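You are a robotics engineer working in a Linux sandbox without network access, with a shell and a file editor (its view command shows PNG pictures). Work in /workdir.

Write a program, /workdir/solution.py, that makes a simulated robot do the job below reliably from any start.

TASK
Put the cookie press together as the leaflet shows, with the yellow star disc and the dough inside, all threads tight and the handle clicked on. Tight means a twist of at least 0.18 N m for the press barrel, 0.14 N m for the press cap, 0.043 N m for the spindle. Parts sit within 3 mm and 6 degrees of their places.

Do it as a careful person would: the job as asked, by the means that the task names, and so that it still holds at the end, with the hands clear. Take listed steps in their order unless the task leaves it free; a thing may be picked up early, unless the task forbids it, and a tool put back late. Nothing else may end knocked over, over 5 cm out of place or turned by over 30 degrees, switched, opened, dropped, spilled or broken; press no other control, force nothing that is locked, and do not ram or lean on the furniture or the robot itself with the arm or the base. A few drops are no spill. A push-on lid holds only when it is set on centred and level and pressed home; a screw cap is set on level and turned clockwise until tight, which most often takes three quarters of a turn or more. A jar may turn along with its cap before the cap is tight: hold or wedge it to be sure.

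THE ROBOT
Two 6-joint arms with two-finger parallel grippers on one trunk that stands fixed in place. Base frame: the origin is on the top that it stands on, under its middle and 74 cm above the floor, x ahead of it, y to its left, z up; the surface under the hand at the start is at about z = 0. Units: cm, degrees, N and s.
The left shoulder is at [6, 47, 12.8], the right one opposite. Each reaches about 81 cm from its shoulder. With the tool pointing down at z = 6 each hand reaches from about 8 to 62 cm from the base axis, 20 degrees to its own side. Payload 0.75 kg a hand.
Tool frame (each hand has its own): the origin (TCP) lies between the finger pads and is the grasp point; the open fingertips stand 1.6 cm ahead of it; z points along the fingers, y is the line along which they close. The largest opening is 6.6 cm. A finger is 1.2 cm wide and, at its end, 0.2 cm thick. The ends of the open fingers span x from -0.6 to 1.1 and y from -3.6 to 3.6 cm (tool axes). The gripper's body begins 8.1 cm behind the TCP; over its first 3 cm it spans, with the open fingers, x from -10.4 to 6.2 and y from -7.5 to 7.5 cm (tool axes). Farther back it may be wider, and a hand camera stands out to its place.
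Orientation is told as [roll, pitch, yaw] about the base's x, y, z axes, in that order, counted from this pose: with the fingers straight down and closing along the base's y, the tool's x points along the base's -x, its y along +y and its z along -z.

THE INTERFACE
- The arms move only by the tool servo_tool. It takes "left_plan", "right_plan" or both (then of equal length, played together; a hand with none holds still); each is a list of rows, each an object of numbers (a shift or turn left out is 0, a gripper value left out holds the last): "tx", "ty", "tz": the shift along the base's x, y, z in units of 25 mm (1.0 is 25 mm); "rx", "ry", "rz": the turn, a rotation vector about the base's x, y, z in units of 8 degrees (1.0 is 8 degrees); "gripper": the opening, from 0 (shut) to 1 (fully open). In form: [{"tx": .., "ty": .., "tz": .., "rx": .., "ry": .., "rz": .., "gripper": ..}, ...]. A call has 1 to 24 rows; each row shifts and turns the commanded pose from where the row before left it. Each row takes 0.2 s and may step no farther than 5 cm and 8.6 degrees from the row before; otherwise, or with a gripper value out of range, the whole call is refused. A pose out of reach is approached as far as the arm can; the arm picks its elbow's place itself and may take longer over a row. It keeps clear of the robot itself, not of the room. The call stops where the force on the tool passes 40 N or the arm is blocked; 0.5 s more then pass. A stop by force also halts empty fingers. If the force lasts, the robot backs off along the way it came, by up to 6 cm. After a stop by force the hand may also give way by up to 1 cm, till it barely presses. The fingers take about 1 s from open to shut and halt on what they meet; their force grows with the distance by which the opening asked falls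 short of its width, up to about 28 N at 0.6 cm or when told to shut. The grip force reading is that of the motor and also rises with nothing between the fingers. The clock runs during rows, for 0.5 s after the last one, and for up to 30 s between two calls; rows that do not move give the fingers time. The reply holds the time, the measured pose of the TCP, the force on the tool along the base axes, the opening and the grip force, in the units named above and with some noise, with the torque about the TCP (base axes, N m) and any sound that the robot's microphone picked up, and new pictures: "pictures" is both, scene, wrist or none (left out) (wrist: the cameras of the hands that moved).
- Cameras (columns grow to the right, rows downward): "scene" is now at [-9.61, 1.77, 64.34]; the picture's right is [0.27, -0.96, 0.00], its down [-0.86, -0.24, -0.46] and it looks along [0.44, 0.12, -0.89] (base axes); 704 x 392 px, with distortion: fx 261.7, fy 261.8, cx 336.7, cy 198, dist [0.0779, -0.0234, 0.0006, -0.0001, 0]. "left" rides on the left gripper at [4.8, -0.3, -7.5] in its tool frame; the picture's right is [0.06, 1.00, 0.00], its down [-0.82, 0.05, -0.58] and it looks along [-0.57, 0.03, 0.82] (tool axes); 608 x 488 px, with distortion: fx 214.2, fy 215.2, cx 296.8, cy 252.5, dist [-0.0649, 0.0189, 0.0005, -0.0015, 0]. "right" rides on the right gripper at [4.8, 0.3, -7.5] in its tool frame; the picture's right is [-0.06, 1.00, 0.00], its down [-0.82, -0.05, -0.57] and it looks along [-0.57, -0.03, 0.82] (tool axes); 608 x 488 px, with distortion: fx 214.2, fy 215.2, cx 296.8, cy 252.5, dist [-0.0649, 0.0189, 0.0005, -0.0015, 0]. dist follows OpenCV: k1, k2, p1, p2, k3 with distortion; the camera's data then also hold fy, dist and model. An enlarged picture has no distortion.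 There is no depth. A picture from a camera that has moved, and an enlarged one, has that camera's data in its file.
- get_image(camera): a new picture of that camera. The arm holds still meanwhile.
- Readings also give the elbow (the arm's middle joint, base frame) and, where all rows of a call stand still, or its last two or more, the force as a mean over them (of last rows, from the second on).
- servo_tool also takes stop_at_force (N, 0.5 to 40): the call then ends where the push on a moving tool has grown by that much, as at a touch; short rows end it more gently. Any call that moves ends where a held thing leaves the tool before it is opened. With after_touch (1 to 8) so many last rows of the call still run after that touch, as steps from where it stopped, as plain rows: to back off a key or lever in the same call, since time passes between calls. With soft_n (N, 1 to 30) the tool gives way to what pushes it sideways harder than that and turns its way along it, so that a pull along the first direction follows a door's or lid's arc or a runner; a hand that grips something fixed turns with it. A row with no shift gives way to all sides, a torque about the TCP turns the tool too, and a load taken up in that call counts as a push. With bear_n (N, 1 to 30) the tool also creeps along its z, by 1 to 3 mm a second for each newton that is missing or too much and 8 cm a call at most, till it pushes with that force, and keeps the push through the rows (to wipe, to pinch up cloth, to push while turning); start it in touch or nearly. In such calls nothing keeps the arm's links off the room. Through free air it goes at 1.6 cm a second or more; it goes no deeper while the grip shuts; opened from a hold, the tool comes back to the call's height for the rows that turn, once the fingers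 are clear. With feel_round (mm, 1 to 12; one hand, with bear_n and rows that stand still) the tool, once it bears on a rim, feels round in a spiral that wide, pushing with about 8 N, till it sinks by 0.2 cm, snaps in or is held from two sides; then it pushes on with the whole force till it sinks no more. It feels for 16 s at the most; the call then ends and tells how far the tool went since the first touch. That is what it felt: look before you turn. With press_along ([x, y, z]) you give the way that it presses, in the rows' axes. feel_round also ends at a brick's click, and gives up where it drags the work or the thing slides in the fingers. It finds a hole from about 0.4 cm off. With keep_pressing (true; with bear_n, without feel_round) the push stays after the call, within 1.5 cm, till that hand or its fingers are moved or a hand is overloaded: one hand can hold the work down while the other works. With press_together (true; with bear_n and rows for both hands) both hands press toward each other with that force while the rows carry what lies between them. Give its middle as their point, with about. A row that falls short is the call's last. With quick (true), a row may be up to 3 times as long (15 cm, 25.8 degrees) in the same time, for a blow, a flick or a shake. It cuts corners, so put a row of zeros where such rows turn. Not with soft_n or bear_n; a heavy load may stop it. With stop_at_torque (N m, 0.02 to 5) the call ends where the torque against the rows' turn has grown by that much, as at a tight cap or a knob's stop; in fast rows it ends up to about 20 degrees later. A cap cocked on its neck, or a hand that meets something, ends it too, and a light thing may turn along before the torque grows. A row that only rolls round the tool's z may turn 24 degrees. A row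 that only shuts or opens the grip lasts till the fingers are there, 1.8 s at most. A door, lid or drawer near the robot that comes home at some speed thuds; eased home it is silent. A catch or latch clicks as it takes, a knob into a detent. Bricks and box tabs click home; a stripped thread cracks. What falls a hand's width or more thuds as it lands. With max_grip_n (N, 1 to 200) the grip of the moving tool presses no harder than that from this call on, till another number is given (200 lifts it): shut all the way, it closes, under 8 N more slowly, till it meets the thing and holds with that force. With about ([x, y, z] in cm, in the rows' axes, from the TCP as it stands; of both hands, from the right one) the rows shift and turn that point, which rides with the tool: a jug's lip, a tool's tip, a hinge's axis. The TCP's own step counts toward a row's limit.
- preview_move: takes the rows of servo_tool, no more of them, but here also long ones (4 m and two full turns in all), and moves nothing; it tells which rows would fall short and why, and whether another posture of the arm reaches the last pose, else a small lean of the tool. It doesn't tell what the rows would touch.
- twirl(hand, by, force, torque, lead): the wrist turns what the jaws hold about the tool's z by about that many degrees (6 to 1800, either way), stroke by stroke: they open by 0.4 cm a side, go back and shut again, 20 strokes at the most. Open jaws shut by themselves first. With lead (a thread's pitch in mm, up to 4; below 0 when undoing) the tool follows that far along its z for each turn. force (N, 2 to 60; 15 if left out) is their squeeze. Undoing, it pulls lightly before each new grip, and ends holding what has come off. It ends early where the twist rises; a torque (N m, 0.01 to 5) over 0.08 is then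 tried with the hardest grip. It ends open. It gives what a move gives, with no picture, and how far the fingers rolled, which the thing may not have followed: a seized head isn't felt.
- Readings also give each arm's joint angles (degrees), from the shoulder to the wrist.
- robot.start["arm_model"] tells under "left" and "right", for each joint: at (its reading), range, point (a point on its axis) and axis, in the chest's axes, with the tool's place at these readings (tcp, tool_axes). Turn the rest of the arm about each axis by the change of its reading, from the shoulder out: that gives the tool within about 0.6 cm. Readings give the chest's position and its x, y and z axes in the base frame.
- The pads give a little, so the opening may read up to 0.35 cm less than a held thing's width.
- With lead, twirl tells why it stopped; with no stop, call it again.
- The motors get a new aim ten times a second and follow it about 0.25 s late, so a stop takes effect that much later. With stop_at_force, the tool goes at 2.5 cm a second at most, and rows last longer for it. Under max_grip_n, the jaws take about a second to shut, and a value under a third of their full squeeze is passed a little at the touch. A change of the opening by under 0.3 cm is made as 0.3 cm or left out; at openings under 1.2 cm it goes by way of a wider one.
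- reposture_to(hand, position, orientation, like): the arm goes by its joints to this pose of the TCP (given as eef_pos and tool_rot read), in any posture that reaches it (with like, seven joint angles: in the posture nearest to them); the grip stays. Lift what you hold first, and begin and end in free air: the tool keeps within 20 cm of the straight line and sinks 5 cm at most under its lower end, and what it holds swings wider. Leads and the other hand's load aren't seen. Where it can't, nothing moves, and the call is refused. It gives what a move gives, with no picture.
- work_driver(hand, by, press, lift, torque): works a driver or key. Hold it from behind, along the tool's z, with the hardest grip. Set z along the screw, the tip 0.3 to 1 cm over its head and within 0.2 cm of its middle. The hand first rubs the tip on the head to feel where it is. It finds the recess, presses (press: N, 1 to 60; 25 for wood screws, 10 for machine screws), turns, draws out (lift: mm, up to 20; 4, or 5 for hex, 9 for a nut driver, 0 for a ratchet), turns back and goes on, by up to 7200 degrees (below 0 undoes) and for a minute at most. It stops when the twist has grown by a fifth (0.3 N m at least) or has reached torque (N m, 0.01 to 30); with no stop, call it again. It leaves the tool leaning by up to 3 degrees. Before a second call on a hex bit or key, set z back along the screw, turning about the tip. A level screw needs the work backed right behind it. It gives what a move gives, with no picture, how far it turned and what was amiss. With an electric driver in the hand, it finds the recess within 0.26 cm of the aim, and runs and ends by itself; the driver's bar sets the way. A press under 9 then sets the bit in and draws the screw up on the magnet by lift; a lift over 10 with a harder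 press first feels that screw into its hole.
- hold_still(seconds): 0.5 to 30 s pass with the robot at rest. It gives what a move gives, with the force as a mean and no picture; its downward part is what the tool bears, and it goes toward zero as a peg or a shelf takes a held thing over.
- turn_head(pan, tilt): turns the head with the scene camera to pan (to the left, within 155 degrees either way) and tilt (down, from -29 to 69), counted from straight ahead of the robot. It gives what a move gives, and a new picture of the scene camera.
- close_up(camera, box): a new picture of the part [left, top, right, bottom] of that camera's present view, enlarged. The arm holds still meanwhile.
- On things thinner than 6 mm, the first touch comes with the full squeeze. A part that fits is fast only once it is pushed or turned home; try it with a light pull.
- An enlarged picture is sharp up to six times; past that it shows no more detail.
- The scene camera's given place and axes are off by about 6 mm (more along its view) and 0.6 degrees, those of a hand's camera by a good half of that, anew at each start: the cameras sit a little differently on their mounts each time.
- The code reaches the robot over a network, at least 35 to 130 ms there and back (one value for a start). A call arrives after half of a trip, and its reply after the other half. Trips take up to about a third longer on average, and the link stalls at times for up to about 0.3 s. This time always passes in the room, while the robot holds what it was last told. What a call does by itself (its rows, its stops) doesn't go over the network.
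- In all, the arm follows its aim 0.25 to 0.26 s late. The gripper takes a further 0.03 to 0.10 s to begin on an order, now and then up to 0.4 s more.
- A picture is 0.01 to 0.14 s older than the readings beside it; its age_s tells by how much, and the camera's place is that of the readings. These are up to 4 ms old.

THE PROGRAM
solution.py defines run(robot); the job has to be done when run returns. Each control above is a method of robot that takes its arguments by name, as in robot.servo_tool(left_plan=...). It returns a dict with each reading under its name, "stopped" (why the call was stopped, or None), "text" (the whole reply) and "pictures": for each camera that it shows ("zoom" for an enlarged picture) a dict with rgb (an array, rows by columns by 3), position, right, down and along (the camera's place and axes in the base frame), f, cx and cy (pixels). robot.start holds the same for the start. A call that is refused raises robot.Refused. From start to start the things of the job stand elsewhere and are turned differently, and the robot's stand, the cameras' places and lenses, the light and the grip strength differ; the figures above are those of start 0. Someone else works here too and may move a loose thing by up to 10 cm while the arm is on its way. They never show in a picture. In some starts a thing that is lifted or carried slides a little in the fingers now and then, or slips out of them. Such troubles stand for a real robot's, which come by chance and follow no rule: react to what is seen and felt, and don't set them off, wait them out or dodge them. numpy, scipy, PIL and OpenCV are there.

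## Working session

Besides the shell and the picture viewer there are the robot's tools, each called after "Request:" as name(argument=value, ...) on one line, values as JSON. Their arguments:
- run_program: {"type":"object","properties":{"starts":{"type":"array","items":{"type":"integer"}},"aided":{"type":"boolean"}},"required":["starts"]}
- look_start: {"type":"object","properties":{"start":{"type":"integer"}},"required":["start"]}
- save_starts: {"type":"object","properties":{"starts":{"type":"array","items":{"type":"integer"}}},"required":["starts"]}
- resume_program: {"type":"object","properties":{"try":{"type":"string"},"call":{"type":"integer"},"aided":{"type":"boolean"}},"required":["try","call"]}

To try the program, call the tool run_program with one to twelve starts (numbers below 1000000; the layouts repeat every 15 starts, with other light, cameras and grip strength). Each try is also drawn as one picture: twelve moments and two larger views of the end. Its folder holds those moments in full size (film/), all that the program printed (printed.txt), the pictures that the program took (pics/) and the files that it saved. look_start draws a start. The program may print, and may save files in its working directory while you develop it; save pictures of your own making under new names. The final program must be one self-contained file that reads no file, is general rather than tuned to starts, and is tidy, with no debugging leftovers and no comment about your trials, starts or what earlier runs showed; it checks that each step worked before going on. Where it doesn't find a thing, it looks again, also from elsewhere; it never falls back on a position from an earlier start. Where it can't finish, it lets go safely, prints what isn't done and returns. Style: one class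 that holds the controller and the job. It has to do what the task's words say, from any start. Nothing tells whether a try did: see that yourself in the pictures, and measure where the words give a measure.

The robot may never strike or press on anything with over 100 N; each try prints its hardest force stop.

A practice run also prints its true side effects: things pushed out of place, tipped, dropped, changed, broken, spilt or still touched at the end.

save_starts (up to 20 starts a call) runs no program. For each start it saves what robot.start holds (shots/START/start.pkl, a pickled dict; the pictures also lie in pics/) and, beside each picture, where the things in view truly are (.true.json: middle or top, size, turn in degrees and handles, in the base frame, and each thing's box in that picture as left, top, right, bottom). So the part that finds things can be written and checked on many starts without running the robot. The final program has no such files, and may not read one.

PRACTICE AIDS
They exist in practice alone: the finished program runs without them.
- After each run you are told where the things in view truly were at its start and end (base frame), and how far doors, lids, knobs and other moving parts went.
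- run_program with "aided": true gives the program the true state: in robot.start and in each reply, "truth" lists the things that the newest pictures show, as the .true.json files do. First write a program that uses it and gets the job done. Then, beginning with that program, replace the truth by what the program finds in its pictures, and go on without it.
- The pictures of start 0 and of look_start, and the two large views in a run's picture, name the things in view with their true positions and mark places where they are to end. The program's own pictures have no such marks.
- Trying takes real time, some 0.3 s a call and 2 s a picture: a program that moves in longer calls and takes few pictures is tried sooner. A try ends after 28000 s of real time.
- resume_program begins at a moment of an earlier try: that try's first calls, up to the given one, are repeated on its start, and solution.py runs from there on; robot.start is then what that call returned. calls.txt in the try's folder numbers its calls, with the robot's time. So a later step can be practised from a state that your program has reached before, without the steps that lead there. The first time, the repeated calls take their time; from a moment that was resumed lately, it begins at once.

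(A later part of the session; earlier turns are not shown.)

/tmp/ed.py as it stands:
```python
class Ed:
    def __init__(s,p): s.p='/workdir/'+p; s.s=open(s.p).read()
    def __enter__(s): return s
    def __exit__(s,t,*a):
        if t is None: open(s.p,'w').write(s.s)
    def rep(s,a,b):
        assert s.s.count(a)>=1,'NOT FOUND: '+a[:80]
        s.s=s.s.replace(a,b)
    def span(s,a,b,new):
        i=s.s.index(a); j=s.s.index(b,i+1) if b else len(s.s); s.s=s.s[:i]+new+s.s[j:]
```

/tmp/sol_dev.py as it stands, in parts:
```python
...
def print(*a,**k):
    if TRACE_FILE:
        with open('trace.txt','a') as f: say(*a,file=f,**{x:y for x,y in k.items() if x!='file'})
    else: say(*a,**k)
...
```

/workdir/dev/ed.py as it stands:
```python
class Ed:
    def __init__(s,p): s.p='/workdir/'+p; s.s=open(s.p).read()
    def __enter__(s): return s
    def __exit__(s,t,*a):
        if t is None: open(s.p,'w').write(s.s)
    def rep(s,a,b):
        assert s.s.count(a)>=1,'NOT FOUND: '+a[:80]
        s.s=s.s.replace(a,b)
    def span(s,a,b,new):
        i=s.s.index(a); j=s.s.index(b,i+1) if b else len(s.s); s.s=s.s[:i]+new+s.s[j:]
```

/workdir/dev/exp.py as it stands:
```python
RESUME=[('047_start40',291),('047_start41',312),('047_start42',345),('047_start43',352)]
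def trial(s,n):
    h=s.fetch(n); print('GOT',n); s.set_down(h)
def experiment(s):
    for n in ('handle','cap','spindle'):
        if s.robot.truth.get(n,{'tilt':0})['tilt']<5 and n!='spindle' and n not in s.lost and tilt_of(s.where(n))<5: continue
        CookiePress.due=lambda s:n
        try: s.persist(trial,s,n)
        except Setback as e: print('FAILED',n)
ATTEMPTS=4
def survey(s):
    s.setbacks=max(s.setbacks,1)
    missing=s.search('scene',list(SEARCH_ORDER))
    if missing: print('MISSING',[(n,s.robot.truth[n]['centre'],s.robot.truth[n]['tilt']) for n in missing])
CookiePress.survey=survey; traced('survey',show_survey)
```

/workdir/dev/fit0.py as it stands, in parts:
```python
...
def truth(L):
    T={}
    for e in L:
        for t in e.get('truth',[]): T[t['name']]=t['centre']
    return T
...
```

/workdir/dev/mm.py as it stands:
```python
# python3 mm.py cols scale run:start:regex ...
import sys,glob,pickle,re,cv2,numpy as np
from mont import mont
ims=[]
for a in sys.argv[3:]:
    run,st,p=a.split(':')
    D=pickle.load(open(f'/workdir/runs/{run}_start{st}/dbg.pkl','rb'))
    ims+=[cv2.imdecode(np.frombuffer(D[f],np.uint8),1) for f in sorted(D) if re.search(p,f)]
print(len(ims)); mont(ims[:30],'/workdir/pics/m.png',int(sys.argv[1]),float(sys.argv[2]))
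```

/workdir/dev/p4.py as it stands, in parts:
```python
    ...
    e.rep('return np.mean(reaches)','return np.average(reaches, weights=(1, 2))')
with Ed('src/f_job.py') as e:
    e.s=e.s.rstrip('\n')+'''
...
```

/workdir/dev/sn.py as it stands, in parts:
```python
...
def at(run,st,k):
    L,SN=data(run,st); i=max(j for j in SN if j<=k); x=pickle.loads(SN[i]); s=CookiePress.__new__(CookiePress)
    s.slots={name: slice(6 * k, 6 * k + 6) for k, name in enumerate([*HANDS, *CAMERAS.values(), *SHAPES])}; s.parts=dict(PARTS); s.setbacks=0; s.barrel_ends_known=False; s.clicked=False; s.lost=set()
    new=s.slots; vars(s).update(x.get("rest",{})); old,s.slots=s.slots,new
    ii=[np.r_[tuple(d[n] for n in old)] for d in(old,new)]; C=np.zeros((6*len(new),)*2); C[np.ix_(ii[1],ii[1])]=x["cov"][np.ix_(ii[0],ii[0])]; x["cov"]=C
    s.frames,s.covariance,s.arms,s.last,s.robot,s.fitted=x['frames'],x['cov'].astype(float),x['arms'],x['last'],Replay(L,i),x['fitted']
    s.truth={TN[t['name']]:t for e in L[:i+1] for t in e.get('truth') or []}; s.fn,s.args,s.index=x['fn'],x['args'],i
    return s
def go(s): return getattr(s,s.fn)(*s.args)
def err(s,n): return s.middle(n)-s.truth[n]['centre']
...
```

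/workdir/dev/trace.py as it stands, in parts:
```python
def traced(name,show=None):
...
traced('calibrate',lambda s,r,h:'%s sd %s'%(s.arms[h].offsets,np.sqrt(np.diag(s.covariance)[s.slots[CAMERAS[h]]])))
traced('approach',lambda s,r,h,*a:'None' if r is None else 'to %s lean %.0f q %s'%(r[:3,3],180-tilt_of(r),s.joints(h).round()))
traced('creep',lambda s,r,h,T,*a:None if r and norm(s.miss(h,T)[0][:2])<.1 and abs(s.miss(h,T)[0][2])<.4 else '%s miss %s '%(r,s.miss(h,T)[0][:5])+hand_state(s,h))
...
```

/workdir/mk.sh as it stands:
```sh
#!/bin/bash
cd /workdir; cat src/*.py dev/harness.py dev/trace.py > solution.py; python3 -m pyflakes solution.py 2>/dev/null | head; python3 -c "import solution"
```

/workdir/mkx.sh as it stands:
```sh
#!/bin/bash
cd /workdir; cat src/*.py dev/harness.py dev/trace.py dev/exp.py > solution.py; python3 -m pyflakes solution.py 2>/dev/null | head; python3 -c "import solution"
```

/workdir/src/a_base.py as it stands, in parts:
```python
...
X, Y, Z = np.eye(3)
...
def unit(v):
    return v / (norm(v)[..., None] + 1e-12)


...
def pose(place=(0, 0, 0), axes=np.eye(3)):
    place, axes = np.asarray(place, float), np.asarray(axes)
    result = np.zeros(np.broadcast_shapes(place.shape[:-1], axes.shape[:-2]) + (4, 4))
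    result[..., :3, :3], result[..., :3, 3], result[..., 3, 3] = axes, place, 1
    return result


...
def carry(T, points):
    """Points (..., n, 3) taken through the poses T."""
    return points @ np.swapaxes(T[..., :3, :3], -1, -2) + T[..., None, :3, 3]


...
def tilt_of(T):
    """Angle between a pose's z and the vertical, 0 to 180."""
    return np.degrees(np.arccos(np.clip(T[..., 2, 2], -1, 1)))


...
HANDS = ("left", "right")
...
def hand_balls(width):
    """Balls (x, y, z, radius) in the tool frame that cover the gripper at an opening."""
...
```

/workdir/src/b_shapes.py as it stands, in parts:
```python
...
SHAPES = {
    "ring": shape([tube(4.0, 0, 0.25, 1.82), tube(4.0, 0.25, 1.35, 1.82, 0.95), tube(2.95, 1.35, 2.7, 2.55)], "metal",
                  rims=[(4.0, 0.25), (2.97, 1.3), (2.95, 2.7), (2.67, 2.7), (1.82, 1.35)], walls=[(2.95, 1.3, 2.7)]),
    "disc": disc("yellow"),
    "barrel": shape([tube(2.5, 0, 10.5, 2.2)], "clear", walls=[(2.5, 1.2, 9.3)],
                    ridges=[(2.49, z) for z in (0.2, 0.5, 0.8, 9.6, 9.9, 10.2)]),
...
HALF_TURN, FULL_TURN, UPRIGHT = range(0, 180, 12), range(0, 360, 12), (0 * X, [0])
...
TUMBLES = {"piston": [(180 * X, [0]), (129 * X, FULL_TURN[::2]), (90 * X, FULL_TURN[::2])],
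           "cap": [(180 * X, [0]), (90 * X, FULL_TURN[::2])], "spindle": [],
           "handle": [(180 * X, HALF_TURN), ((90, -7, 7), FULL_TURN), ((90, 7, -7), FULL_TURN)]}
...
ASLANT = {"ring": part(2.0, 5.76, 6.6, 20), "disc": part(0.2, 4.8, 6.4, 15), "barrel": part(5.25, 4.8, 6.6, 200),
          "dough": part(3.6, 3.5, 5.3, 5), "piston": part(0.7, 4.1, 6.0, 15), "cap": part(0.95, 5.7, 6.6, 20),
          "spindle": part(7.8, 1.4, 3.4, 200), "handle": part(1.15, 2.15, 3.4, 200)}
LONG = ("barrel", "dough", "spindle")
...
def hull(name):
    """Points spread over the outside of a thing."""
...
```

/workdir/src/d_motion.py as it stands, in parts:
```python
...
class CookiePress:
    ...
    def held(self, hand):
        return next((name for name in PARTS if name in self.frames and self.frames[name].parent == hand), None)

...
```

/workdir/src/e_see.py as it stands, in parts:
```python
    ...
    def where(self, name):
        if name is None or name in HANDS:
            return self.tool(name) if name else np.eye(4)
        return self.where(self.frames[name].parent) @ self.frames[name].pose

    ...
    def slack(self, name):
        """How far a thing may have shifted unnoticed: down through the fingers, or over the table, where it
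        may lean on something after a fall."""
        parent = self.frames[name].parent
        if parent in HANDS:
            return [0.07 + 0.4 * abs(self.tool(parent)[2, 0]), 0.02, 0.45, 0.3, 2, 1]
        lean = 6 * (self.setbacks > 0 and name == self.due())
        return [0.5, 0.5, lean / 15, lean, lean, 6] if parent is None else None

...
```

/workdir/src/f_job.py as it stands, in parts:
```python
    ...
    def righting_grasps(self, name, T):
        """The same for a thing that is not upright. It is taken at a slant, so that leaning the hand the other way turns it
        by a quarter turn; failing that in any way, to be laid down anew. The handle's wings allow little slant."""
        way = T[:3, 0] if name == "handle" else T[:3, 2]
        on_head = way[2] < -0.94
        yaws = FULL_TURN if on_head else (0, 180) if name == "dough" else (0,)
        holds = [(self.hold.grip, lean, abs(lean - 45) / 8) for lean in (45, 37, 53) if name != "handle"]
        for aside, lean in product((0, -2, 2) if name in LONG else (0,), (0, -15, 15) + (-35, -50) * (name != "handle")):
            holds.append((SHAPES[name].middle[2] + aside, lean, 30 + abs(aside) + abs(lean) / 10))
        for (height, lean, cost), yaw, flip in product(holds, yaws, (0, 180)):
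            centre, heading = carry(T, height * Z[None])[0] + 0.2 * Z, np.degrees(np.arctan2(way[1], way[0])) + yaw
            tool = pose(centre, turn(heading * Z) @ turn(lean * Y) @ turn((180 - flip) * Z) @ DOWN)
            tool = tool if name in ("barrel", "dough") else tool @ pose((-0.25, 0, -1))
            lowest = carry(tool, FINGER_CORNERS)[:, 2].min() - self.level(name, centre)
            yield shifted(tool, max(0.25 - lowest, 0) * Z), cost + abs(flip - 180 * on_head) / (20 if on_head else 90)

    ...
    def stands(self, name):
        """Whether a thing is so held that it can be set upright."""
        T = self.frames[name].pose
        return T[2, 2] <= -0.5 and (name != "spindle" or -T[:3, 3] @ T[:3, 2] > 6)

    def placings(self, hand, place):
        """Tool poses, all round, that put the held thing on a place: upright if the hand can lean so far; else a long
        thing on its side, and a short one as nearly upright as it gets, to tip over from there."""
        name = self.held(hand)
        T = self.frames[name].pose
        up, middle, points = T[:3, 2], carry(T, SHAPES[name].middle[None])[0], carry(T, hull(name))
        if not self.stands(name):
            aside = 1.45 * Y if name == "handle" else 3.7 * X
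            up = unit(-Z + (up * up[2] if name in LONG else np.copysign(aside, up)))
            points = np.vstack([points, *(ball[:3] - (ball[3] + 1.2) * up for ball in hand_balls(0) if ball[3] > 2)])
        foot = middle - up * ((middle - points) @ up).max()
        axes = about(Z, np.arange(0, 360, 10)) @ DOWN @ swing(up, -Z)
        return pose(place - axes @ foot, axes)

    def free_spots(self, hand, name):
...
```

```bash
cd /workdir; f(){ grep -E "Setback|GOT|FAILED|MISSING|survey|approach|grip|set_down|heard|False|Trace" runs/$1/trace.txt | sed -E 's/ +/ /g; s/\[ /[/g; s/ \]/]/g; s/ q \[.*//' | cut -c1-110; }; f 048_start42; echo; f 049_start40
```

```text
#7 survey() cap[0.2 -0.1 0.] tilt 180/180 handle[0.2 0.1 -0.] tilt 90/90 piston[0.6 0.1 0.1] tilt 129/0 [39s]
#8 approach(right,5) None 
#9 approach(left,5) None 
Setback: no hand can get at the handle.
#16 survey() cap[0.2 -0.1 0.] tilt 180/180 handle[0.3 0.1 -0.] tilt 90/90 piston[0.6 0.1 0.1] tilt 129/0 
#17 approach(right,5) None 
#18 approach(left,5) None 
Setback: no hand can get at the handle.
#25 survey() cap[0.2 -0.1 0.] tilt 180/180 handle[0.3 0.1 -0.] tilt 90/90 piston[0.6 0.1 0.1] tilt 129/0 
#26 approach(right,5) None 
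#27 approach(left,5) None 
Setback: no hand can get at the handle.
#34 survey() cap[0.2 -0.1 0.] tilt 180/180 handle[0.3 0.1 -0.] tilt 90/90 piston[0.6 0.1 0.1] tilt 129/0 
#35 approach(right,5) None 
#36 approach(left,5) None 
Setback: no hand can get at the handle.
FAILED handle
#43 survey() cap[0.2 -0. 0.1] tilt 176/180 handle[0.3 0.1 -0.] tilt 90/90 piston[0.6 0.1 0.1] tilt 129/0 
#47 approach(right,5) to [2.78 -9.83 2.55] lean 37
#69 grip(right,cap) tcp [2.8 -9.81 2.92] j6 83 F 1 tw 0.01 w 5.76 
#75 approach(right,2) to [2.26 -16. 5.6] lean 75
#98 set_down(right) 
#106 survey() cap[0.2 -0.1 0.] tilt 180/180 handle[0.2 0.1 -0.] tilt 90/90 piston[0.6 0.1 0.1] tilt 129/0 [13s
#110 approach(right,5) to [6.82 -16.24 2.5] lean 37
#129 grip(right,cap) tcp [7.04 -16.24 2.69] j6 -43 F 2 tw 0.02 w 5.79 
#135 approach(right,2) to [6.47 -17.74 5.6] lean 75
#155 set_down(right) 
#163 survey() cap[0.2 -0.1 0.] tilt 180/179 handle[0.2 0. -0.] tilt 90/90 piston[0.6 0.1 0.1] tilt 129/0 [12s]
#166 approach(right,5) to [16. -18.48 2.5] lean 37
#186 grip(right,cap) tcp [15.83 -18.32 2.86] j6 84 F 1 tw -0.04 w 5.72 
#192 approach(right,2) to [11.4 -17.48 5.6] lean 75
#216 set_down(right) 
#223 survey() cap[0.3 -0.2 0.] tilt 180/180 handle[0.2 0. -0.] tilt 90/90 piston[0.6 0. 0.1] tilt 129/0 [12s]
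#226 approach(right,5) to [3.92 -22.45 2.5] lean 37
#239 grip(right,cap) tcp [4. -22.49 2.4] j6 -28 F 4 tw -0.01 w 5.74 
#245 approach(right,2) to [5.27 -21.78 5.6] lean 75
#266 set_down(right) 
#273 survey() cap[0.2 -0.1 -0.1] tilt 180/175 handle[0.2 0. -0.] tilt 90/90 piston[0.6 0. 0.1] tilt 129/0 [12s
#277 approach(right,5) to [-4.09 -20.91 2.5] lean 37
#292 grip(right,cap) tcp [-3.9 -20.91 2.59] j6 -45 F 0 tw 0.01 w 5.76 
#298 approach(right,2) to [5.27 -19.51 5.6] lean 75
#322 set_down(right) 
#329 survey() cap[0.2 -0.2 0.] tilt 90/90 handle[0.2 0. -0.] tilt 90/90 piston[0.6 0. 0.1] tilt 129/0 [16s]
#332 approach(right,7) to [-3.72 -23.56 3.98] lean 45
#349 grip(right,cap) tcp [-3.82 -23.7 3.89] j6 -146 F 3 tw -0.01 w 5.74 
#354 approach(right,2) to [3.01 -22. 1.33] lean 45
#374 set_down(right) 
Setback: cannot get a straight hold of the cap.
#384 survey() handle[0.2 0. -0.] tilt 90/90 piston[0.6 0. 0.1] tilt 129/0 
#387 approach(right,4) to [4.04 -21.76 3.4] lean 0
#400 grip(right,cap) tcp [4.04 -21.76 3.28] j6 55 F 4 tw -0.02 w 2.18 
GOT cap
#405 approach(right,2) to [3.97 -21.99 3.34] lean 1
#424 set_down(right) 
#433 survey() handle[0.2 0. -0.] tilt 90/90 piston[0.6 0. 0.1] tilt 129/0 
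#437 approach(right,6) to [15.12 -5.91 8.67] lean 2
#464 grip(right,spindle) tcp [15.2 -5.93 8.63] j6 121 F 0 tw 0.00 w 1.47 
GOT spindle
#469 approach(right,4) to [19.45 -24.62 9.33] lean 1

#7 survey() cap[0.1 0.5 -0.4] tilt 180/9 spindle[0.5 0.3 -0.3] tilt 92/88 piston[-0.1 0.3 -0.1] tilt 180/0 [22
#11 approach(right,5) to [16.66 -21.44 2.5] lean 37
#36 grip(right,cap) tcp [17.03 -21.8 1.7] j6 -50 F 0 tw -0.00 w 5.77 
#42 approach(right,2) to [15.18 -28.68 5.6] lean 75
#61 set_down(right) 
#68 survey() cap[0.5 0.1 0.] tilt 180/180 spindle[0.6 0.4 -0.3] tilt 92/88 piston[-0.1 0.3 -0.1] tilt 180/0 [1
#71 approach(right,5) to [18.45 -31.55 2.5] lean 37
#90 grip(right,cap) tcp [18.45 -31.69 2.75] j6 -30 F 0 tw -0.00 w 5.78 
#96 approach(right,2) to [19.12 -30.95 5.6] lean 75
#118 set_down(right) 
#125 survey() cap[0.6 0.2 -0.] tilt 90/90 spindle[0.6 0.4 -0.3] tilt 92/88 piston[-0.1 0.3 -0.1] tilt 180/0 [1
#130 approach(right,7) to [25.64 -38.91 4.05] lean 37
#149 grip(right,cap) tcp [25.52 -39. 4.04] j6 134 F 0 tw 0.09 w 5.68 
Setback: the cap is not where it was.
#153 approach(right,2) None 
#153 approach(right,2) None 
#153 approach(right,2) None 
#153 approach(right,2) None 
#153 approach(right,2) None 
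#153 approach(right,2) None 
#153 approach(right,2) None 
#153 approach(right,2) None 
#153 approach(right,2) None 
#153 approach(right,2) None 
#153 approach(right,2) None 
#153 approach(right,2) None 
#153 approach(right,2) None 
#153 approach(right,2) None 
#153 approach(right,2) None 
#153 approach(right,2) None 
#153 approach(right,2) None 
#153 approach(right,2) None 
#153 approach(right,2) None 
Setback: no place for the cap.
#154 approach(right,2) None 
#154 approach(right,2) None 
#154 approach(right,2) None 
#154 approach(right,2) None 
#154 approach(right,2) None 
#154 approach(right,2) None 
#154 approach(right,2) None 
#154 approach(right,2) None 
#154 approach(right,2) None 
#154 approach(right,2) None 
#154 approach(right,2) None 
#154 approach(right,2) None 
#154 approach(right,2) None 
#154 approach(right,2) None 
#154 approach(right,2) None 
#154 approach(right,2) None 
#154 approach(right,2) None 
#154 approach(right,2) None 
#154 approach(right,2) None 
Setback: no place for the cap.
#155 approach(right,2) None 
#155 approach(right,2) None 
#155 approach(right,2) None 
#155 approach(right,2) None 
#155 approach(right,2) None 
#155 approach(right,2) None 
#155 approach(right,2) None 
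#155 approach(right,2) None 
#155 approach(right,2) None 
#155 approach(right,2) None 
#155 approach(right,2) None 
#155 approach(right,2) None 
#155 approach(right,2) None 
#155 approach(right,2) None 
#155 approach(right,2) None 
#155 approach(right,2) None 
#155 approach(right,2) None 
#155 approach(right,2) None 
#155 approach(right,2) None 
Setback: no place for the cap.
FAILED cap
#156 approach(right,2) None 
#156 approach(right,2) None 
#156 approach(right,2) None 
#156 approach(right,2) None 
#156 approach(right,2) None 
#156 approach(right,2) None 
#156 approach(right,2) None 
#156 approach(right,2) None 
#156 approach(right,2) None 
#156 approach(right,2) None 
#156 approach(right,2) None 
#156 approach(right,2) None 
#156 approach(right,2) None 
#156 approach(right,2) None 
#156 approach(right,2) None 
#156 approach(right,2) None 
#156 approach(right,2) None 
#156 approach(right,2) None 
#156 approach(right,2) None 
Setback: no place for the cap.
#157 approach(right,2) None 
#157 approach(right,2) None 
#157 approach(right,2) None 
#157 approach(right,2) None 
#157 approach(right,2) None 
#157 approach(right,2) None 
#157 approach(right,2) None 
#157 approach(right,2) None 
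#157 approach(right,2) None 
#157 approach(right,2) None 
#157 approach(right,2) None 
#157 approach(right,2) None 
#157 approach(right,2) None 
#157 approach(right,2) None 
#157 approach(right,2) None 
#157 approach(right,2) None 
#157 approach(right,2) None 
#157 approach(right,2) None 
#157 approach(right,2) None 
Setback: no place for the cap.
#158 approach(right,2) None 
#158 approach(right,2) None 
#158 approach(right,2) None 
#158 approach(right,2) None 
#158 approach(right,2) None 
#158 approach(right,2) None 
#158 approach(right,2) None 
#158 approach(right,2) None 
#158 approach(right,2) None 
#158 approach(right,2) None 
#158 approach(right,2) None 
#158 approach(right,2) None 
#158 approach(right,2) None 
#158 approach(right,2) None 
#158 approach(right,2) None 
#158 approach(right,2) None 
#158 approach(right,2) None 
#158 approach(right,2) None 
#158 approach(right,2) None 
Setback: no place for the cap.
#159 approach(right,2) None 
#159 approach(right,2) None 
#159 approach(right,2) None 
#159 approach(right,2) None 
#159 approach(right,2) None 
#159 approach(right,2) None 
#159 approach(right,2) None 
#159 approach(right,2) None 
#159 approach(right,2) None 
#159 approach(right,2) None 
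#159 approach(right,2) None 
#159 approach(right,2) None 
#159 approach(right,2) None 
#159 approach(right,2) None 
#159 approach(right,2) None 
#159 approach(right,2) None 
#159 approach(right,2) None 
#159 approach(right,2) None 
#159 approach(right,2) None 
Setback: no place for the cap.
FAILED spindle
```

```bash
cd /workdir/dev; python3 - <<'EOF'
from ed import Ed
with Ed('src/f_job.py') as e:
    e.span("        holds = [(self.hold.grip","            tool = pose(centre","""        holds = [(carry(T, self.hold.grip * Z[None])[0], lean, abs(lean - 45) / 8) for lean in (45, 37, 53) if name != "handle"]
        for aside, lean in product((0, -2.4, 2.4) if name in (*LONG, "handle") else (0,), (0, -15, 15, -35, -50)):
            if lean > -20 or name != "handle":
                holds.append((carry(T, SHAPES[name].middle[None])[0] + aside * way, lean, 30 + abs(aside) + abs(lean) / 10))
        for (point, lean, cost), yaw, flip in product(holds, yaws, (0, 180)):
            centre, heading = point + 0.2 * Z, np.degrees(np.arctan2(way[1], way[0])) + yaw
""")
    e.rep("""        on_head = way[2] < -0.94
        yaws = FULL_TURN if on_head else""","""        yaws = FULL_TURN if way[2] < -0.94 else""")
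    e.rep("cost + abs(flip - 180 * on_head) / (20 if on_head else 90)","cost + flip / 90")
    e.rep("""return T[2, 2] <= -0.5 and (name != "spindle" or -T[:3, 3] @ T[:3, 2] > 6)""","""return bool(T[2, 2] <= -0.5 and (name != "spindle" or -T[:3, 3] @ T[:3, 2] > 6))""")
    e.span("    def placings(","        foot = middle",'''    def placings(self, hand, place):
        """Tool poses, all round, that put the held thing on a place: upright if the hand can lean so far, else a short
        one so that it tips upright, and failing that on its side."""
        name = self.held(hand)
        T = self.frames[name].pose
        up, middle = T[:3, 2], carry(T, SHAPES[name].middle[None])[0]
        if name == "handle" and not self.stands(name):
            up = unit(np.copysign(1.45 * Y, up) - Z)
        elif name in LONG and not self.stands(name) or up[2] > 0.26:
            up = unit(unit(up * up[2] - Z) - 0.04 * up * (name not in LONG))
        elif not self.stands(name):
            up = unit(np.copysign(1.15 * X, up) - Z)
        points = np.vstack([carry(T, hull(name)), *(ball[:3] - (ball[3] + 1) * up for ball in hand_balls(0) if ball[3] > 2)])
''')
EOF
python3 mm.py 4 1 049:40:'01(3[3-9]|4|5).*cap'
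```

```text
5
```

View /workdir/pics/m.png

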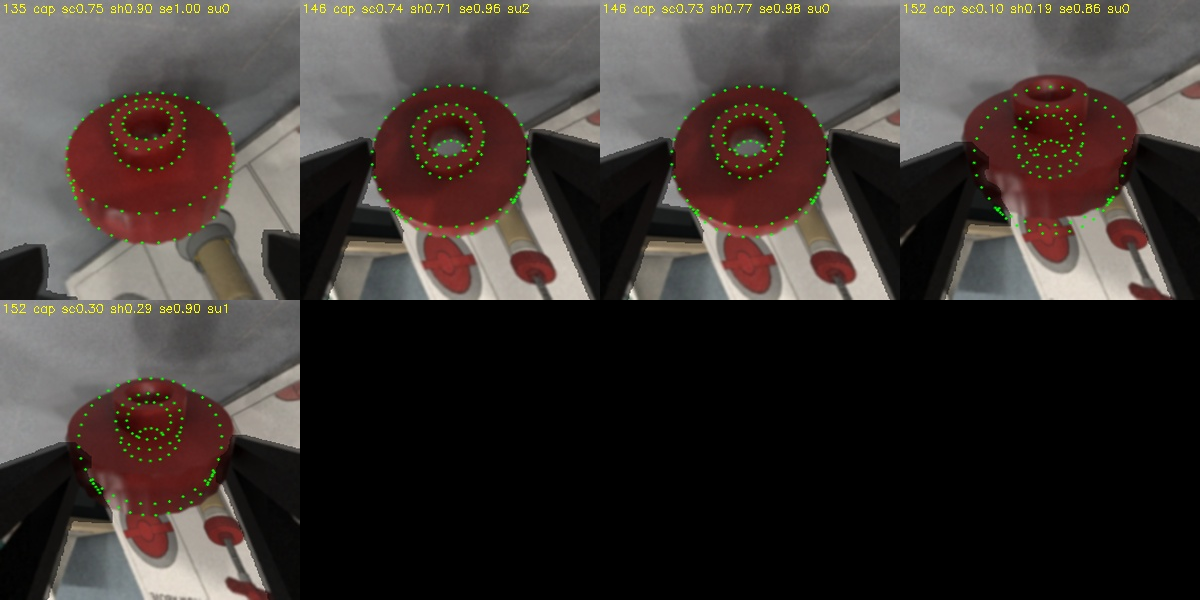

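```bash
cd /workdir/dev; python3 - <<'EOF'
from ed import Ed
with Ed('src/e_see.py') as e:
    e.rep("""        if parent in HANDS:
            return [0.07""","""        if parent in HANDS and name in TUMBLES and self.hold is ASLANT[name]:
            return [0.6, 0.05, 0.6, 3, 15, 3]
        if parent in HANDS:
            return [0.07""")
with Ed('dev/trace.py') as e:
    e.rep("traced('approach',lambda s,r,h,*a:'None' if r is None","traced('approach',lambda s,r,h,*a:None if r is None and s.held(h) else 'None' if r is None")
from sn import *
s=at('049','40',152); print(go(s),s.frames['cap'].pose[:3,2]); s=at('049','40',152); s.hold=ASLANT['cap']; print(go(s),s.frames['cap'].pose[:3,2],err(s,'cap'),tilt_of(s.where('cap')),s.truth['cap']['tilt'])
EOF
cd ..; sed -i "s/^def experiment(s):/def experiment(s):\n    s.lost|={'cap','piston'}/" dev/exp.py; ./mkx.sh
cat > f.sh <<'EOF'
#!/bin/bash
grep -E "Setback|GOT|FAILED|MISSING|survey|approach|grip|set_down|heard|False|Trace" runs/$1_start$2/trace.txt | sed -E 's/ +/ /g; s/\[ /[/g; s/ \]/]/g; s/ q \[.*//; s/ j6.* w / w /; s/\((right|left)[^)]*\)//' | cut -c1-100 | awk '{printf "%s%s",$0,(/survey|Setback|GOT|FAIL/?"\n":" ")}'
EOF
chmod +x f.sh
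```

```text
{'block': None, 'handle': None, 'spindle': None, 'piston': None, 'ring': None, 'cap': False} [ 0.79  0.   -0.61]
{'block': None, 'handle': None, 'spindle': None, 'piston': None, 'ring': None, 'cap': False} [ 0.79  0.   -0.61] [ 1.39 -0.8   0.28] 90.72667538727552 117
```

Request:
resume_program(try="047_start42", call=345, aided=true)

```text
start 42: the program ran to its end; ended at 2128 s after 1437 calls; force stops 0; side effects: none; picture: runs/050_start42/film.png
truly, at the start (base frame, cm): press foot ring middle [14.5, 7.1, 1.4], turned 143.0 degrees; star disc middle [1.4, 20.5, 2.4], turned -83.0 degrees; dough log middle [17.6, -4.1, 3.6], turned -143.0 degrees; piston middle [29.7, 3.3, 1.4], turned 79.0 degrees; press barrel middle [14.6, 21.3, 2.5], turned -79.0 degrees; press cap middle [1.2, -25.3, 1.3], turned 18.0 degrees; spindle middle [19.2, -24.5, 5.8], turned -64.0 degrees; press handle middle [16.4, -14.2, 1.2], turned -4.0 degrees; leaflet middle [47.6, -13.9, 13.3], turned -81.0 degrees; spindle block middle [19.2, -24.5, 1.8], turned -64.0 degrees; dough saucer middle [20.5, 33.0, 0.4], turned -90.0 degrees; flower disc middle [3.1, 28.1, 2.4], turned -103.0 degrees; ribbon disc middle [-0.3, 12.9, 2.4], turned -63.0 degrees; disc board middle [1.4, 20.5, 1.1], turned -103.0 degrees
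truly, at the end (base frame, cm): 
cpu 530 calls 1438
```

Request:
resume_program(try="047_start40", call=291, aided=true)

```text
start 40: the program ran to its end; ended at 547 s after 215 calls; force stops 0; side effects: none; picture: runs/051_start40/film.png
truly, at the start (base frame, cm): press foot ring middle [31.9, 3.7, 1.4], turned 92.0 degrees; star disc middle [5.1, 18.8, 2.4], turned -75.0 degrees; dough log middle [21.5, 32.0, 2.0], turned 46.0 degrees; piston middle [3.8, -10.1, 1.4], turned -27.0 degrees; press barrel middle [14.4, -3.5, 2.5], turned 91.0 degrees; press cap middle [16.2, -30.1, 1.3], turned 85.0 degrees; spindle middle [22.5, -21.1, 5.8], turned -92.0 degrees; press handle middle [5.3, -25.9, 1.2], turned 138.0 degrees; spindle block middle [22.5, -21.1, 1.8], turned -92.0 degrees; leaflet middle [39.4, -33.7, 13.3], turned -86.0 degrees; dough saucer middle [29.7, 23.0, 0.4], turned -124.0 degrees; flower disc middle [5.8, 26.6, 2.4], turned -95.0 degrees; ribbon disc middle [4.3, 11.0, 2.4], turned -55.0 degrees; disc board middle [5.1, 18.8, 1.1], turned -95.0 degrees
truly, at the end (base frame, cm): press foot ring middle [22.8, -2.2, 1.4], turned 82.0 degrees; star disc middle [5.1, 18.8, 2.4], turned -75.0 degrees; dough log middle [21.5, 32.0, 2.0], turned 46.0 degrees; piston middle [7.4, -7.0, 1.4], turned -33.0 degrees; press barrel middle [14.4, -3.5, 2.5], turned 91.0 degrees; press cap middle [13.9, -27.7, 1.3], turned 42.0 degrees; spindle middle [22.6, -21.1, 5.8], turned 74.0 degrees; press handle middle [4.0, -18.9, 1.2], turned 156.0 degrees; spindle block middle [22.6, -21.0, 1.8], turned -93.0 degrees; leaflet middle [39.4, -33.7, 13.3], turned -86.0 degrees; flower disc middle [5.8, 26.6, 2.4], turned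 -95.0 degrees; dough saucer middle [29.7, 23.0, 0.4], turned -124.0 degrees; ribbon disc middle [4.3, 11.0, 2.4], turned -55.0 degrees; disc board middle [5.1, 18.8, 1.1], turned -95.0 degrees
cpu 69 calls 216
```

```bash
cd /workdir; ./f.sh 050 42; echo; ./f.sh 051 40
```

```text
#7 survey() cap[0.2 -0.1 0.] tilt 180/180 handle[0.2 0.1 -0.] tilt 90/90 [66s]
#10 approach to [24.94 -18.87 2.69] lean 15 #32 grip tcp [25.01 -18.77 2.36] w 2.11  #37 approach to [28.73 -32.22 3.18] lean 55 #56 set_down  #63 survey() cap[0.2 -0.1 0.] tilt 180/180 handle[0.2 0. -0.] tilt 90/90 [27s]
#66 approach to [29.03 -29.3 2.29] lean 0 #80 grip tcp [29.07 -29.34 2.2] w 1.91  #85 approach to [30.4 -30.92 2.11] lean 55 #103 set_down  #110 survey() cap[0.1 -0.1 0.] tilt 180/180 [25s]
#113 approach to [30.2 -30.95 2.6] lean 0 #137 grip tcp [30.3 -30.89 2.64] w 2.09  GOT handle
#142 approach to [30.07 -30.03 2.72] lean 1 #161 set_down  #170 survey() cap[0.2 -0. 0.] tilt 176/180 
#174 approach to [2.62 -9.45 2.85] lean 37 #189 grip tcp [2.72 -9.39 2.71] w 5.72  #195 approach to [2.63 -16.1 3.33] lean 49 #217 set_down  #225 survey() cap[0.3 -0.1 0.] tilt 180/180 [15s]
#229 approach to [6.65 -15.76 2.73] lean 45 #248 grip tcp [6.45 -15.7 2.42] w 5.76  #253 approach to [6.94 -17.81 3.65] lean 55 #272 set_down  #279 survey() cap[0.2 -0.1 0.] tilt 180/180 [13s]
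#282 approach to [1.92 -19.76 2.73] lean 45 #303 grip tcp [1.9 -19.68 2.77] w 5.76  #309 approach to [2.59 -20.23 3.4] lean 42 #318 creep False miss [-0.05 -0.02 -0.18 0.25 -0.01] tcp [2.66 -20.21 3.48] w 5.76  #328 set_down  #336 survey() cap[0.2 -0.2 0.] tilt 180/180 [14s]
#339 approach to [6.97 -18.95 2.73] lean 45 #357 grip tcp [6.59 -18.72 2.78] w 5.70  #363 approach to [6.7 -17.51 3.75] lean 42 #386 set_down  #393 survey() cap[0.3 -0.1 0.] tilt 180/180 [13s]
#396 approach to [11.59 -19.81 2.73] lean 45 #422 grip tcp [11.36 -19.69 2.82] w 5.70  #428 approach to [8.65 -18.46 3.68] lean 42 #439 creep False miss [0.05 -0.19 -0.12 -0.6 0.15] tcp [8.59 -18.28 3.71] w 5.70  #450 set_down  #458 survey() cap[0.3 -0.1 0.] tilt 180/180 [14s]
#461 approach to [13.77 -16.49 2.8] lean 37 #483 grip tcp [13.68 -16.43 2.8] w 5.76  #489 approach to [8.78 -17.28 3.38] lean 50 #498 creep False miss [-0. -0.06 -0.15 0.18 0.25] tcp [8.79 -17.23 3.43] w 5.76  #508 set_down  #515 survey() cap[0.3 -0.1 0.] tilt 180/180 [13s]
Setback: cannot get a straight hold of the cap.
#522 survey() cap[0.3 -0.1 0.] tilt 180/180 
#525 approach to [13.49 -20.74 2.73] lean 45 #542 grip tcp [13.31 -20.64 2.66] w 5.79  #548 approach to [8.87 -18.64 3.6] lean 41 #571 set_down  #579 survey() cap[0.2 -0. 0.] tilt 180/180 [13s]
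#582 approach to [13.42 -15.98 2.73] lean 45 #606 grip tcp [13.12 -15.84 2.62] w 5.79  #612 approach to [8.8 -17.97 3.69] lean 41 #621 creep False miss [-0.06 -0.01 -0.21 0.19 0.43] tcp [8.86 -17.96 3.78] w 5.79  #630 set_down  #637 survey() cap[0.8 -0.4 0.] tilt 0/180 [13s]
#640 approach to [14.26 -17.53 3.4] lean 0 Setback: the fingers did not close on the cap.
#678 survey() cap[0.3 -0.1 0.] tilt 180/180 [14s]
#681 approach to [13.28 -17.26 2.73] lean 45 #700 grip tcp [13.24 -17.23 2.72] w 5.76  #706 approach to [8.73 -17.54 3.52] lean 42 #726 set_down  #733 survey() cap[0.3 -0.1 0.] tilt 180/180 [14s]
#736 approach to [13.57 -18.72 2.73] lean 45 #760 grip tcp [13.06 -18.67 2.76] w 5.74  #766 approach to [8.66 -17.99 3.94] lean 41 #775 creep False miss [-0.04 -0.05 -0.14 -0.07 0.44] tcp [8.7 -17.94 3.98] w 5.74  #784 set_down  #791 survey() cap[4.4 -0.2 -1.6] tilt 180/94 [13s]
#794 approach to [13.78 -17.67 2.73] lean 45 #812 grip tcp [13.49 -17.52 2.67] w 5.72  #818 approach to [8.89 -17.33 3.68] lean 42 #838 set_down  #845 survey() cap[0.3 -0.1 0.] tilt 180/180 [14s]
#848 approach to [13.15 -19.56 2.73] lean 45 #870 grip tcp [12.51 -19.53 2.86] w 5.74  #876 approach to [8.53 -18.03 4.02] lean 41 #886 creep False miss [0.07 -0.06 -0.13 -0.02 0.24] tcp [8.48 -17.97 4.04] w 5.74  #896 set_down  #903 survey() cap[0.2 -0.1 0.] tilt 180/180 [14s]
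#906 approach to [13.71 -16.79 2.73] lean 45 #927 grip tcp [14. -16.44 2.68] w 5.76  #933 approach to [8.8 -18.65 3.34] lean 42 #942 creep False miss [-0.24 -0.08 -0.13 -0.36 0.22] tcp [9.06 -18.5 3.29] w 5.76  #952 set_down  #960 survey() cap[0.3 -0.1 0.] tilt 180/180 [14s]
#963 approach to [13.03 -15.99 2.73] lean 45 #982 grip tcp [12.88 -15.97 2.84] w 5.76  #988 approach to [8.55 -17.73 3.54] lean 41 #998 creep False miss [0.01 -0.04 -0.13 -0.04 0.73] tcp [8.53 -17.68 3.59] w 5.76  #1007 set_down  #1014 survey() cap[0.2 -0.1 0.] tilt 180/180 [13s]
Setback: cannot get a straight hold of the cap.
#1021 survey() cap[0.2 -0.1 0.] tilt 180/180 
#1024 approach to [13.72 -17.82 2.73] lean 45 #1046 grip tcp [13.35 -17.58 2.73] w 5.76  #1052 approach to [8.74 -18.44 3.75] lean 42 #1061 creep False miss [0.03 -0.1 -0.21 -0.18 -0.] tcp [8.71 -18.34 3.87] w 5.76  #1071 set_down  #1079 survey() cap[0.2 -0.1 0.] tilt 180/180 [13s]
#1082 approach to [12.15 -15.77 2.73] lean 45 #1107 grip tcp [12.14 -15.73 2.69] w 5.79  #1113 approach to [8.71 -18.44 3.52] lean 41 #1136 set_down  #1144 survey() cap[3.4 1.2 -1.6] tilt 180/94 [14s]
#1147 approach to [12.71 -16.27 2.73] lean 45 #1162 grip tcp [12.68 -16.25 2.68] w 5.72  #1168 approach to [8.68 -18.21 3.51] lean 42 #1191 set_down  #1199 survey() cap[0.3 -0.1 0.] tilt 180/180 [14s]
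#1202 approach to [12.95 -16.55 2.8] lean 37 #1225 grip tcp [12.92 -16.61 2.9] w 5.72  #1230 approach to [11.44 -17.5 3.26] lean 52 #1239 creep False miss [0.02 0.02 -0.14 -0.04 -0.72] tcp [11.42 -17.53 3.29] w 5.72  #1248 set_down  #1255 survey() cap[0.2 -0.2 0.] tilt 180/180 [15s]
#1258 approach to [5.56 -19.47 2.73] lean 45 #1273 grip tcp [5.59 -19.52 2.63] w 5.70  #1279 approach to [5.01 -19.16 3.44] lean 42 #1302 set_down  #1309 survey() cap[0.2 -0.2 -0.1] tilt 180/177 [13s]
#1312 approach to [8.44 -22.78 2.73] lean 45 #1337 grip tcp [8.01 -22.75 2.81] w 5.76  #1343 approach to [6.73 -21.31 3.88] lean 41 #1364 set_down  #1371 survey() cap[3.2 -1.6 -1.6] tilt 180/92 [14s]
Setback: cannot get a straight hold of the cap.
FAILED cap
#1378 survey() cap[3.2 -1.6 -1.6] tilt 180/92 
#1382 approach to [15.15 -5.93 8.6] lean 0 #1402 grip tcp [15.1 -5.91 8.71] w 1.47  GOT spindle
#1407 approach to [19.43 -24.55 9.43] lean 0 #1437 set_down  
#7 survey() cap[0.4 0.1 -0.4] tilt 0/9 spindle[0.5 0.4 -0.2] tilt 92/88 [51s]
#10 approach to [17.7 -21.71 3.4] lean 0 #30 grip tcp [17.37 -21.54 3.74] w 2.18  GOT cap
#35 approach to [13.95 -28. 3.35] lean 1 #51 set_down  #60 survey() spindle[0.5 0.4 -0.3] tilt 92/88 
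#64 approach to [34.99 -5.9 1.95] lean 15 #87 grip tcp [34.65 -5.85 1.96] w 1.48  #92 approach to [16.77 -16.04 2.39] lean 12 #108 set_down  #112 approach to [17.32 -15.97 2.16] lean 45 #132 grip tcp [17.07 -15.66 2.34] w 1.46  #137 approach to [21.32 -20.64 9.24] lean 44 #161 set_down  #164 approach to [22.86 -20.79 9.41] lean 0 #180 grip tcp [22.75 -20.84 9.54] w 1.48  GOT spindle
#185 approach to [22.87 -20.9 9.53] lean 1 #215 set_down  
```

```bash
cd /workdir/dev; python3 - <<'EOF'
from ed import Ed
with Ed('src/f_job.py') as e:
    e.rep("""        yaws = FULL_TURN if way[2] < -0.94 else""","""        on_head = way[2] < -0.94
        yaws = FULL_TURN if on_head else""")
    e.rep("cost + flip / 90","cost + (9 - flip / 20 if on_head else flip / 90)")
    e.span("    def placings(","        points = np.vstack([carry(T, hull(name)), *(ball",'''    def placings(self, hand, place):
        """Tool poses, all round, that put the held thing on a place: upright if the hand can lean so far; else a long
        thing on its side, and a short one so nearly upright that it tips over from there."""
        name = self.held(hand)
        T = self.frames[name].pose
        up, middle = T[:3, 2], carry(T, SHAPES[name].middle[None])[0]
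        if not self.stands(name):
            aside = 1.45 * Y if name == "handle" else np.tan(np.radians(np.clip(135 - tilt_of(T), 49, 88))) * X
            up = unit((up * up[2] if name in LONG else np.copysign(aside, up)) - Z)
''')
EOF
cd ..; sed -i "s/for n in ('handle','cap','spindle'):/for n in ('cap',):/; s/^ATTEMPTS=4/ATTEMPTS=1/" dev/exp.py; ./mkx.sh
```

```text
(no output)
```

Request:
resume_program(try="047_start42", call=345, aided=true)

```text
start 42: the program ran to its end; ended at 532 s after 97 calls; force stops 0; side effects: none; picture: runs/052_start42/film.png
truly, at the start (base frame, cm): press foot ring middle [14.5, 7.1, 1.4], turned 143.0 degrees; star disc middle [1.4, 20.5, 2.4], turned -83.0 degrees; dough log middle [17.6, -4.1, 3.6], turned -143.0 degrees; piston middle [29.7, 3.3, 1.4], turned 79.0 degrees; press barrel middle [14.6, 21.3, 2.5], turned -79.0 degrees; press cap middle [1.2, -25.3, 1.3], turned 18.0 degrees; spindle middle [19.2, -24.5, 5.8], turned -64.0 degrees; press handle middle [16.4, -14.2, 1.2], turned -4.0 degrees; leaflet middle [47.6, -13.9, 13.3], turned -81.0 degrees; spindle block middle [19.2, -24.5, 1.8], turned -64.0 degrees; dough saucer middle [20.5, 33.0, 0.4], turned -90.0 degrees; flower disc middle [3.1, 28.1, 2.4], turned -103.0 degrees; ribbon disc middle [-0.3, 12.9, 2.4], turned -63.0 degrees; disc board middle [1.4, 20.5, 1.1], turned -103.0 degrees
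truly, at the end (base frame, cm): press foot ring middle [11.3, -1.6, 1.4], turned 135.0 degrees; star disc middle [1.4, 20.5, 2.4], turned -83.0 degrees; dough log middle [29.7, -18.2, 3.6], turned -163.0 degrees; piston middle [19.4, -1.5, 1.4], turned 62.0 degrees; press barrel middle [14.6, 21.3, 2.5], turned -79.0 degrees; press cap middle [3.7, -15.8, 1.3], turned 149.0 degrees; spindle middle [14.9, -5.8, 5.0], turned -39.0 degrees; press handle middle [25.8, -16.8, 1.1], turned 62.0 degrees; spindle block middle [19.1, -24.5, 1.8], turned -64.0 degrees; ribbon disc middle [-0.3, 12.9, 2.4], turned -63.0 degrees; dough saucer middle [20.5, 33.0, 0.4], turned -90.0 degrees; disc board middle [1.4, 20.5, 1.1], turned -103.0 degrees; flower disc middle [3.1, 28.1, 2.4], turned -103.0 degrees; leaflet middle [47.6, -13.9, 13.3], turned -81.0 degrees
cpu 97 calls 98
```

```bash
cd /workdir; r=$(ls runs | tail -1 | cut -c1-3); echo $r; ./f.sh $r 42; ./mk.sh
```

```text
052
#7 survey() cap[0.2 -0.1 0.] tilt 180/180 handle[0.2 0.1 -0.] tilt 90/90 [76s]
#11 approach to [2.83 -9.81 2.5] lean 37 #28 grip tcp [2.9 -9.84 2.67] w 5.70  #34 approach to [2.39 -15.73 7.5] lean 88 #55 set_down  #63 survey() handle[0.2 0. -0.] tilt 90/90 [13s]
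#66 approach to [1.81 -15.41 3.4] lean 0 #79 grip tcp [1.93 -15.4 3.18] w 2.20  GOT cap
#84 approach to [3.99 -16.01 3.27] lean 0 #97 set_down  
```

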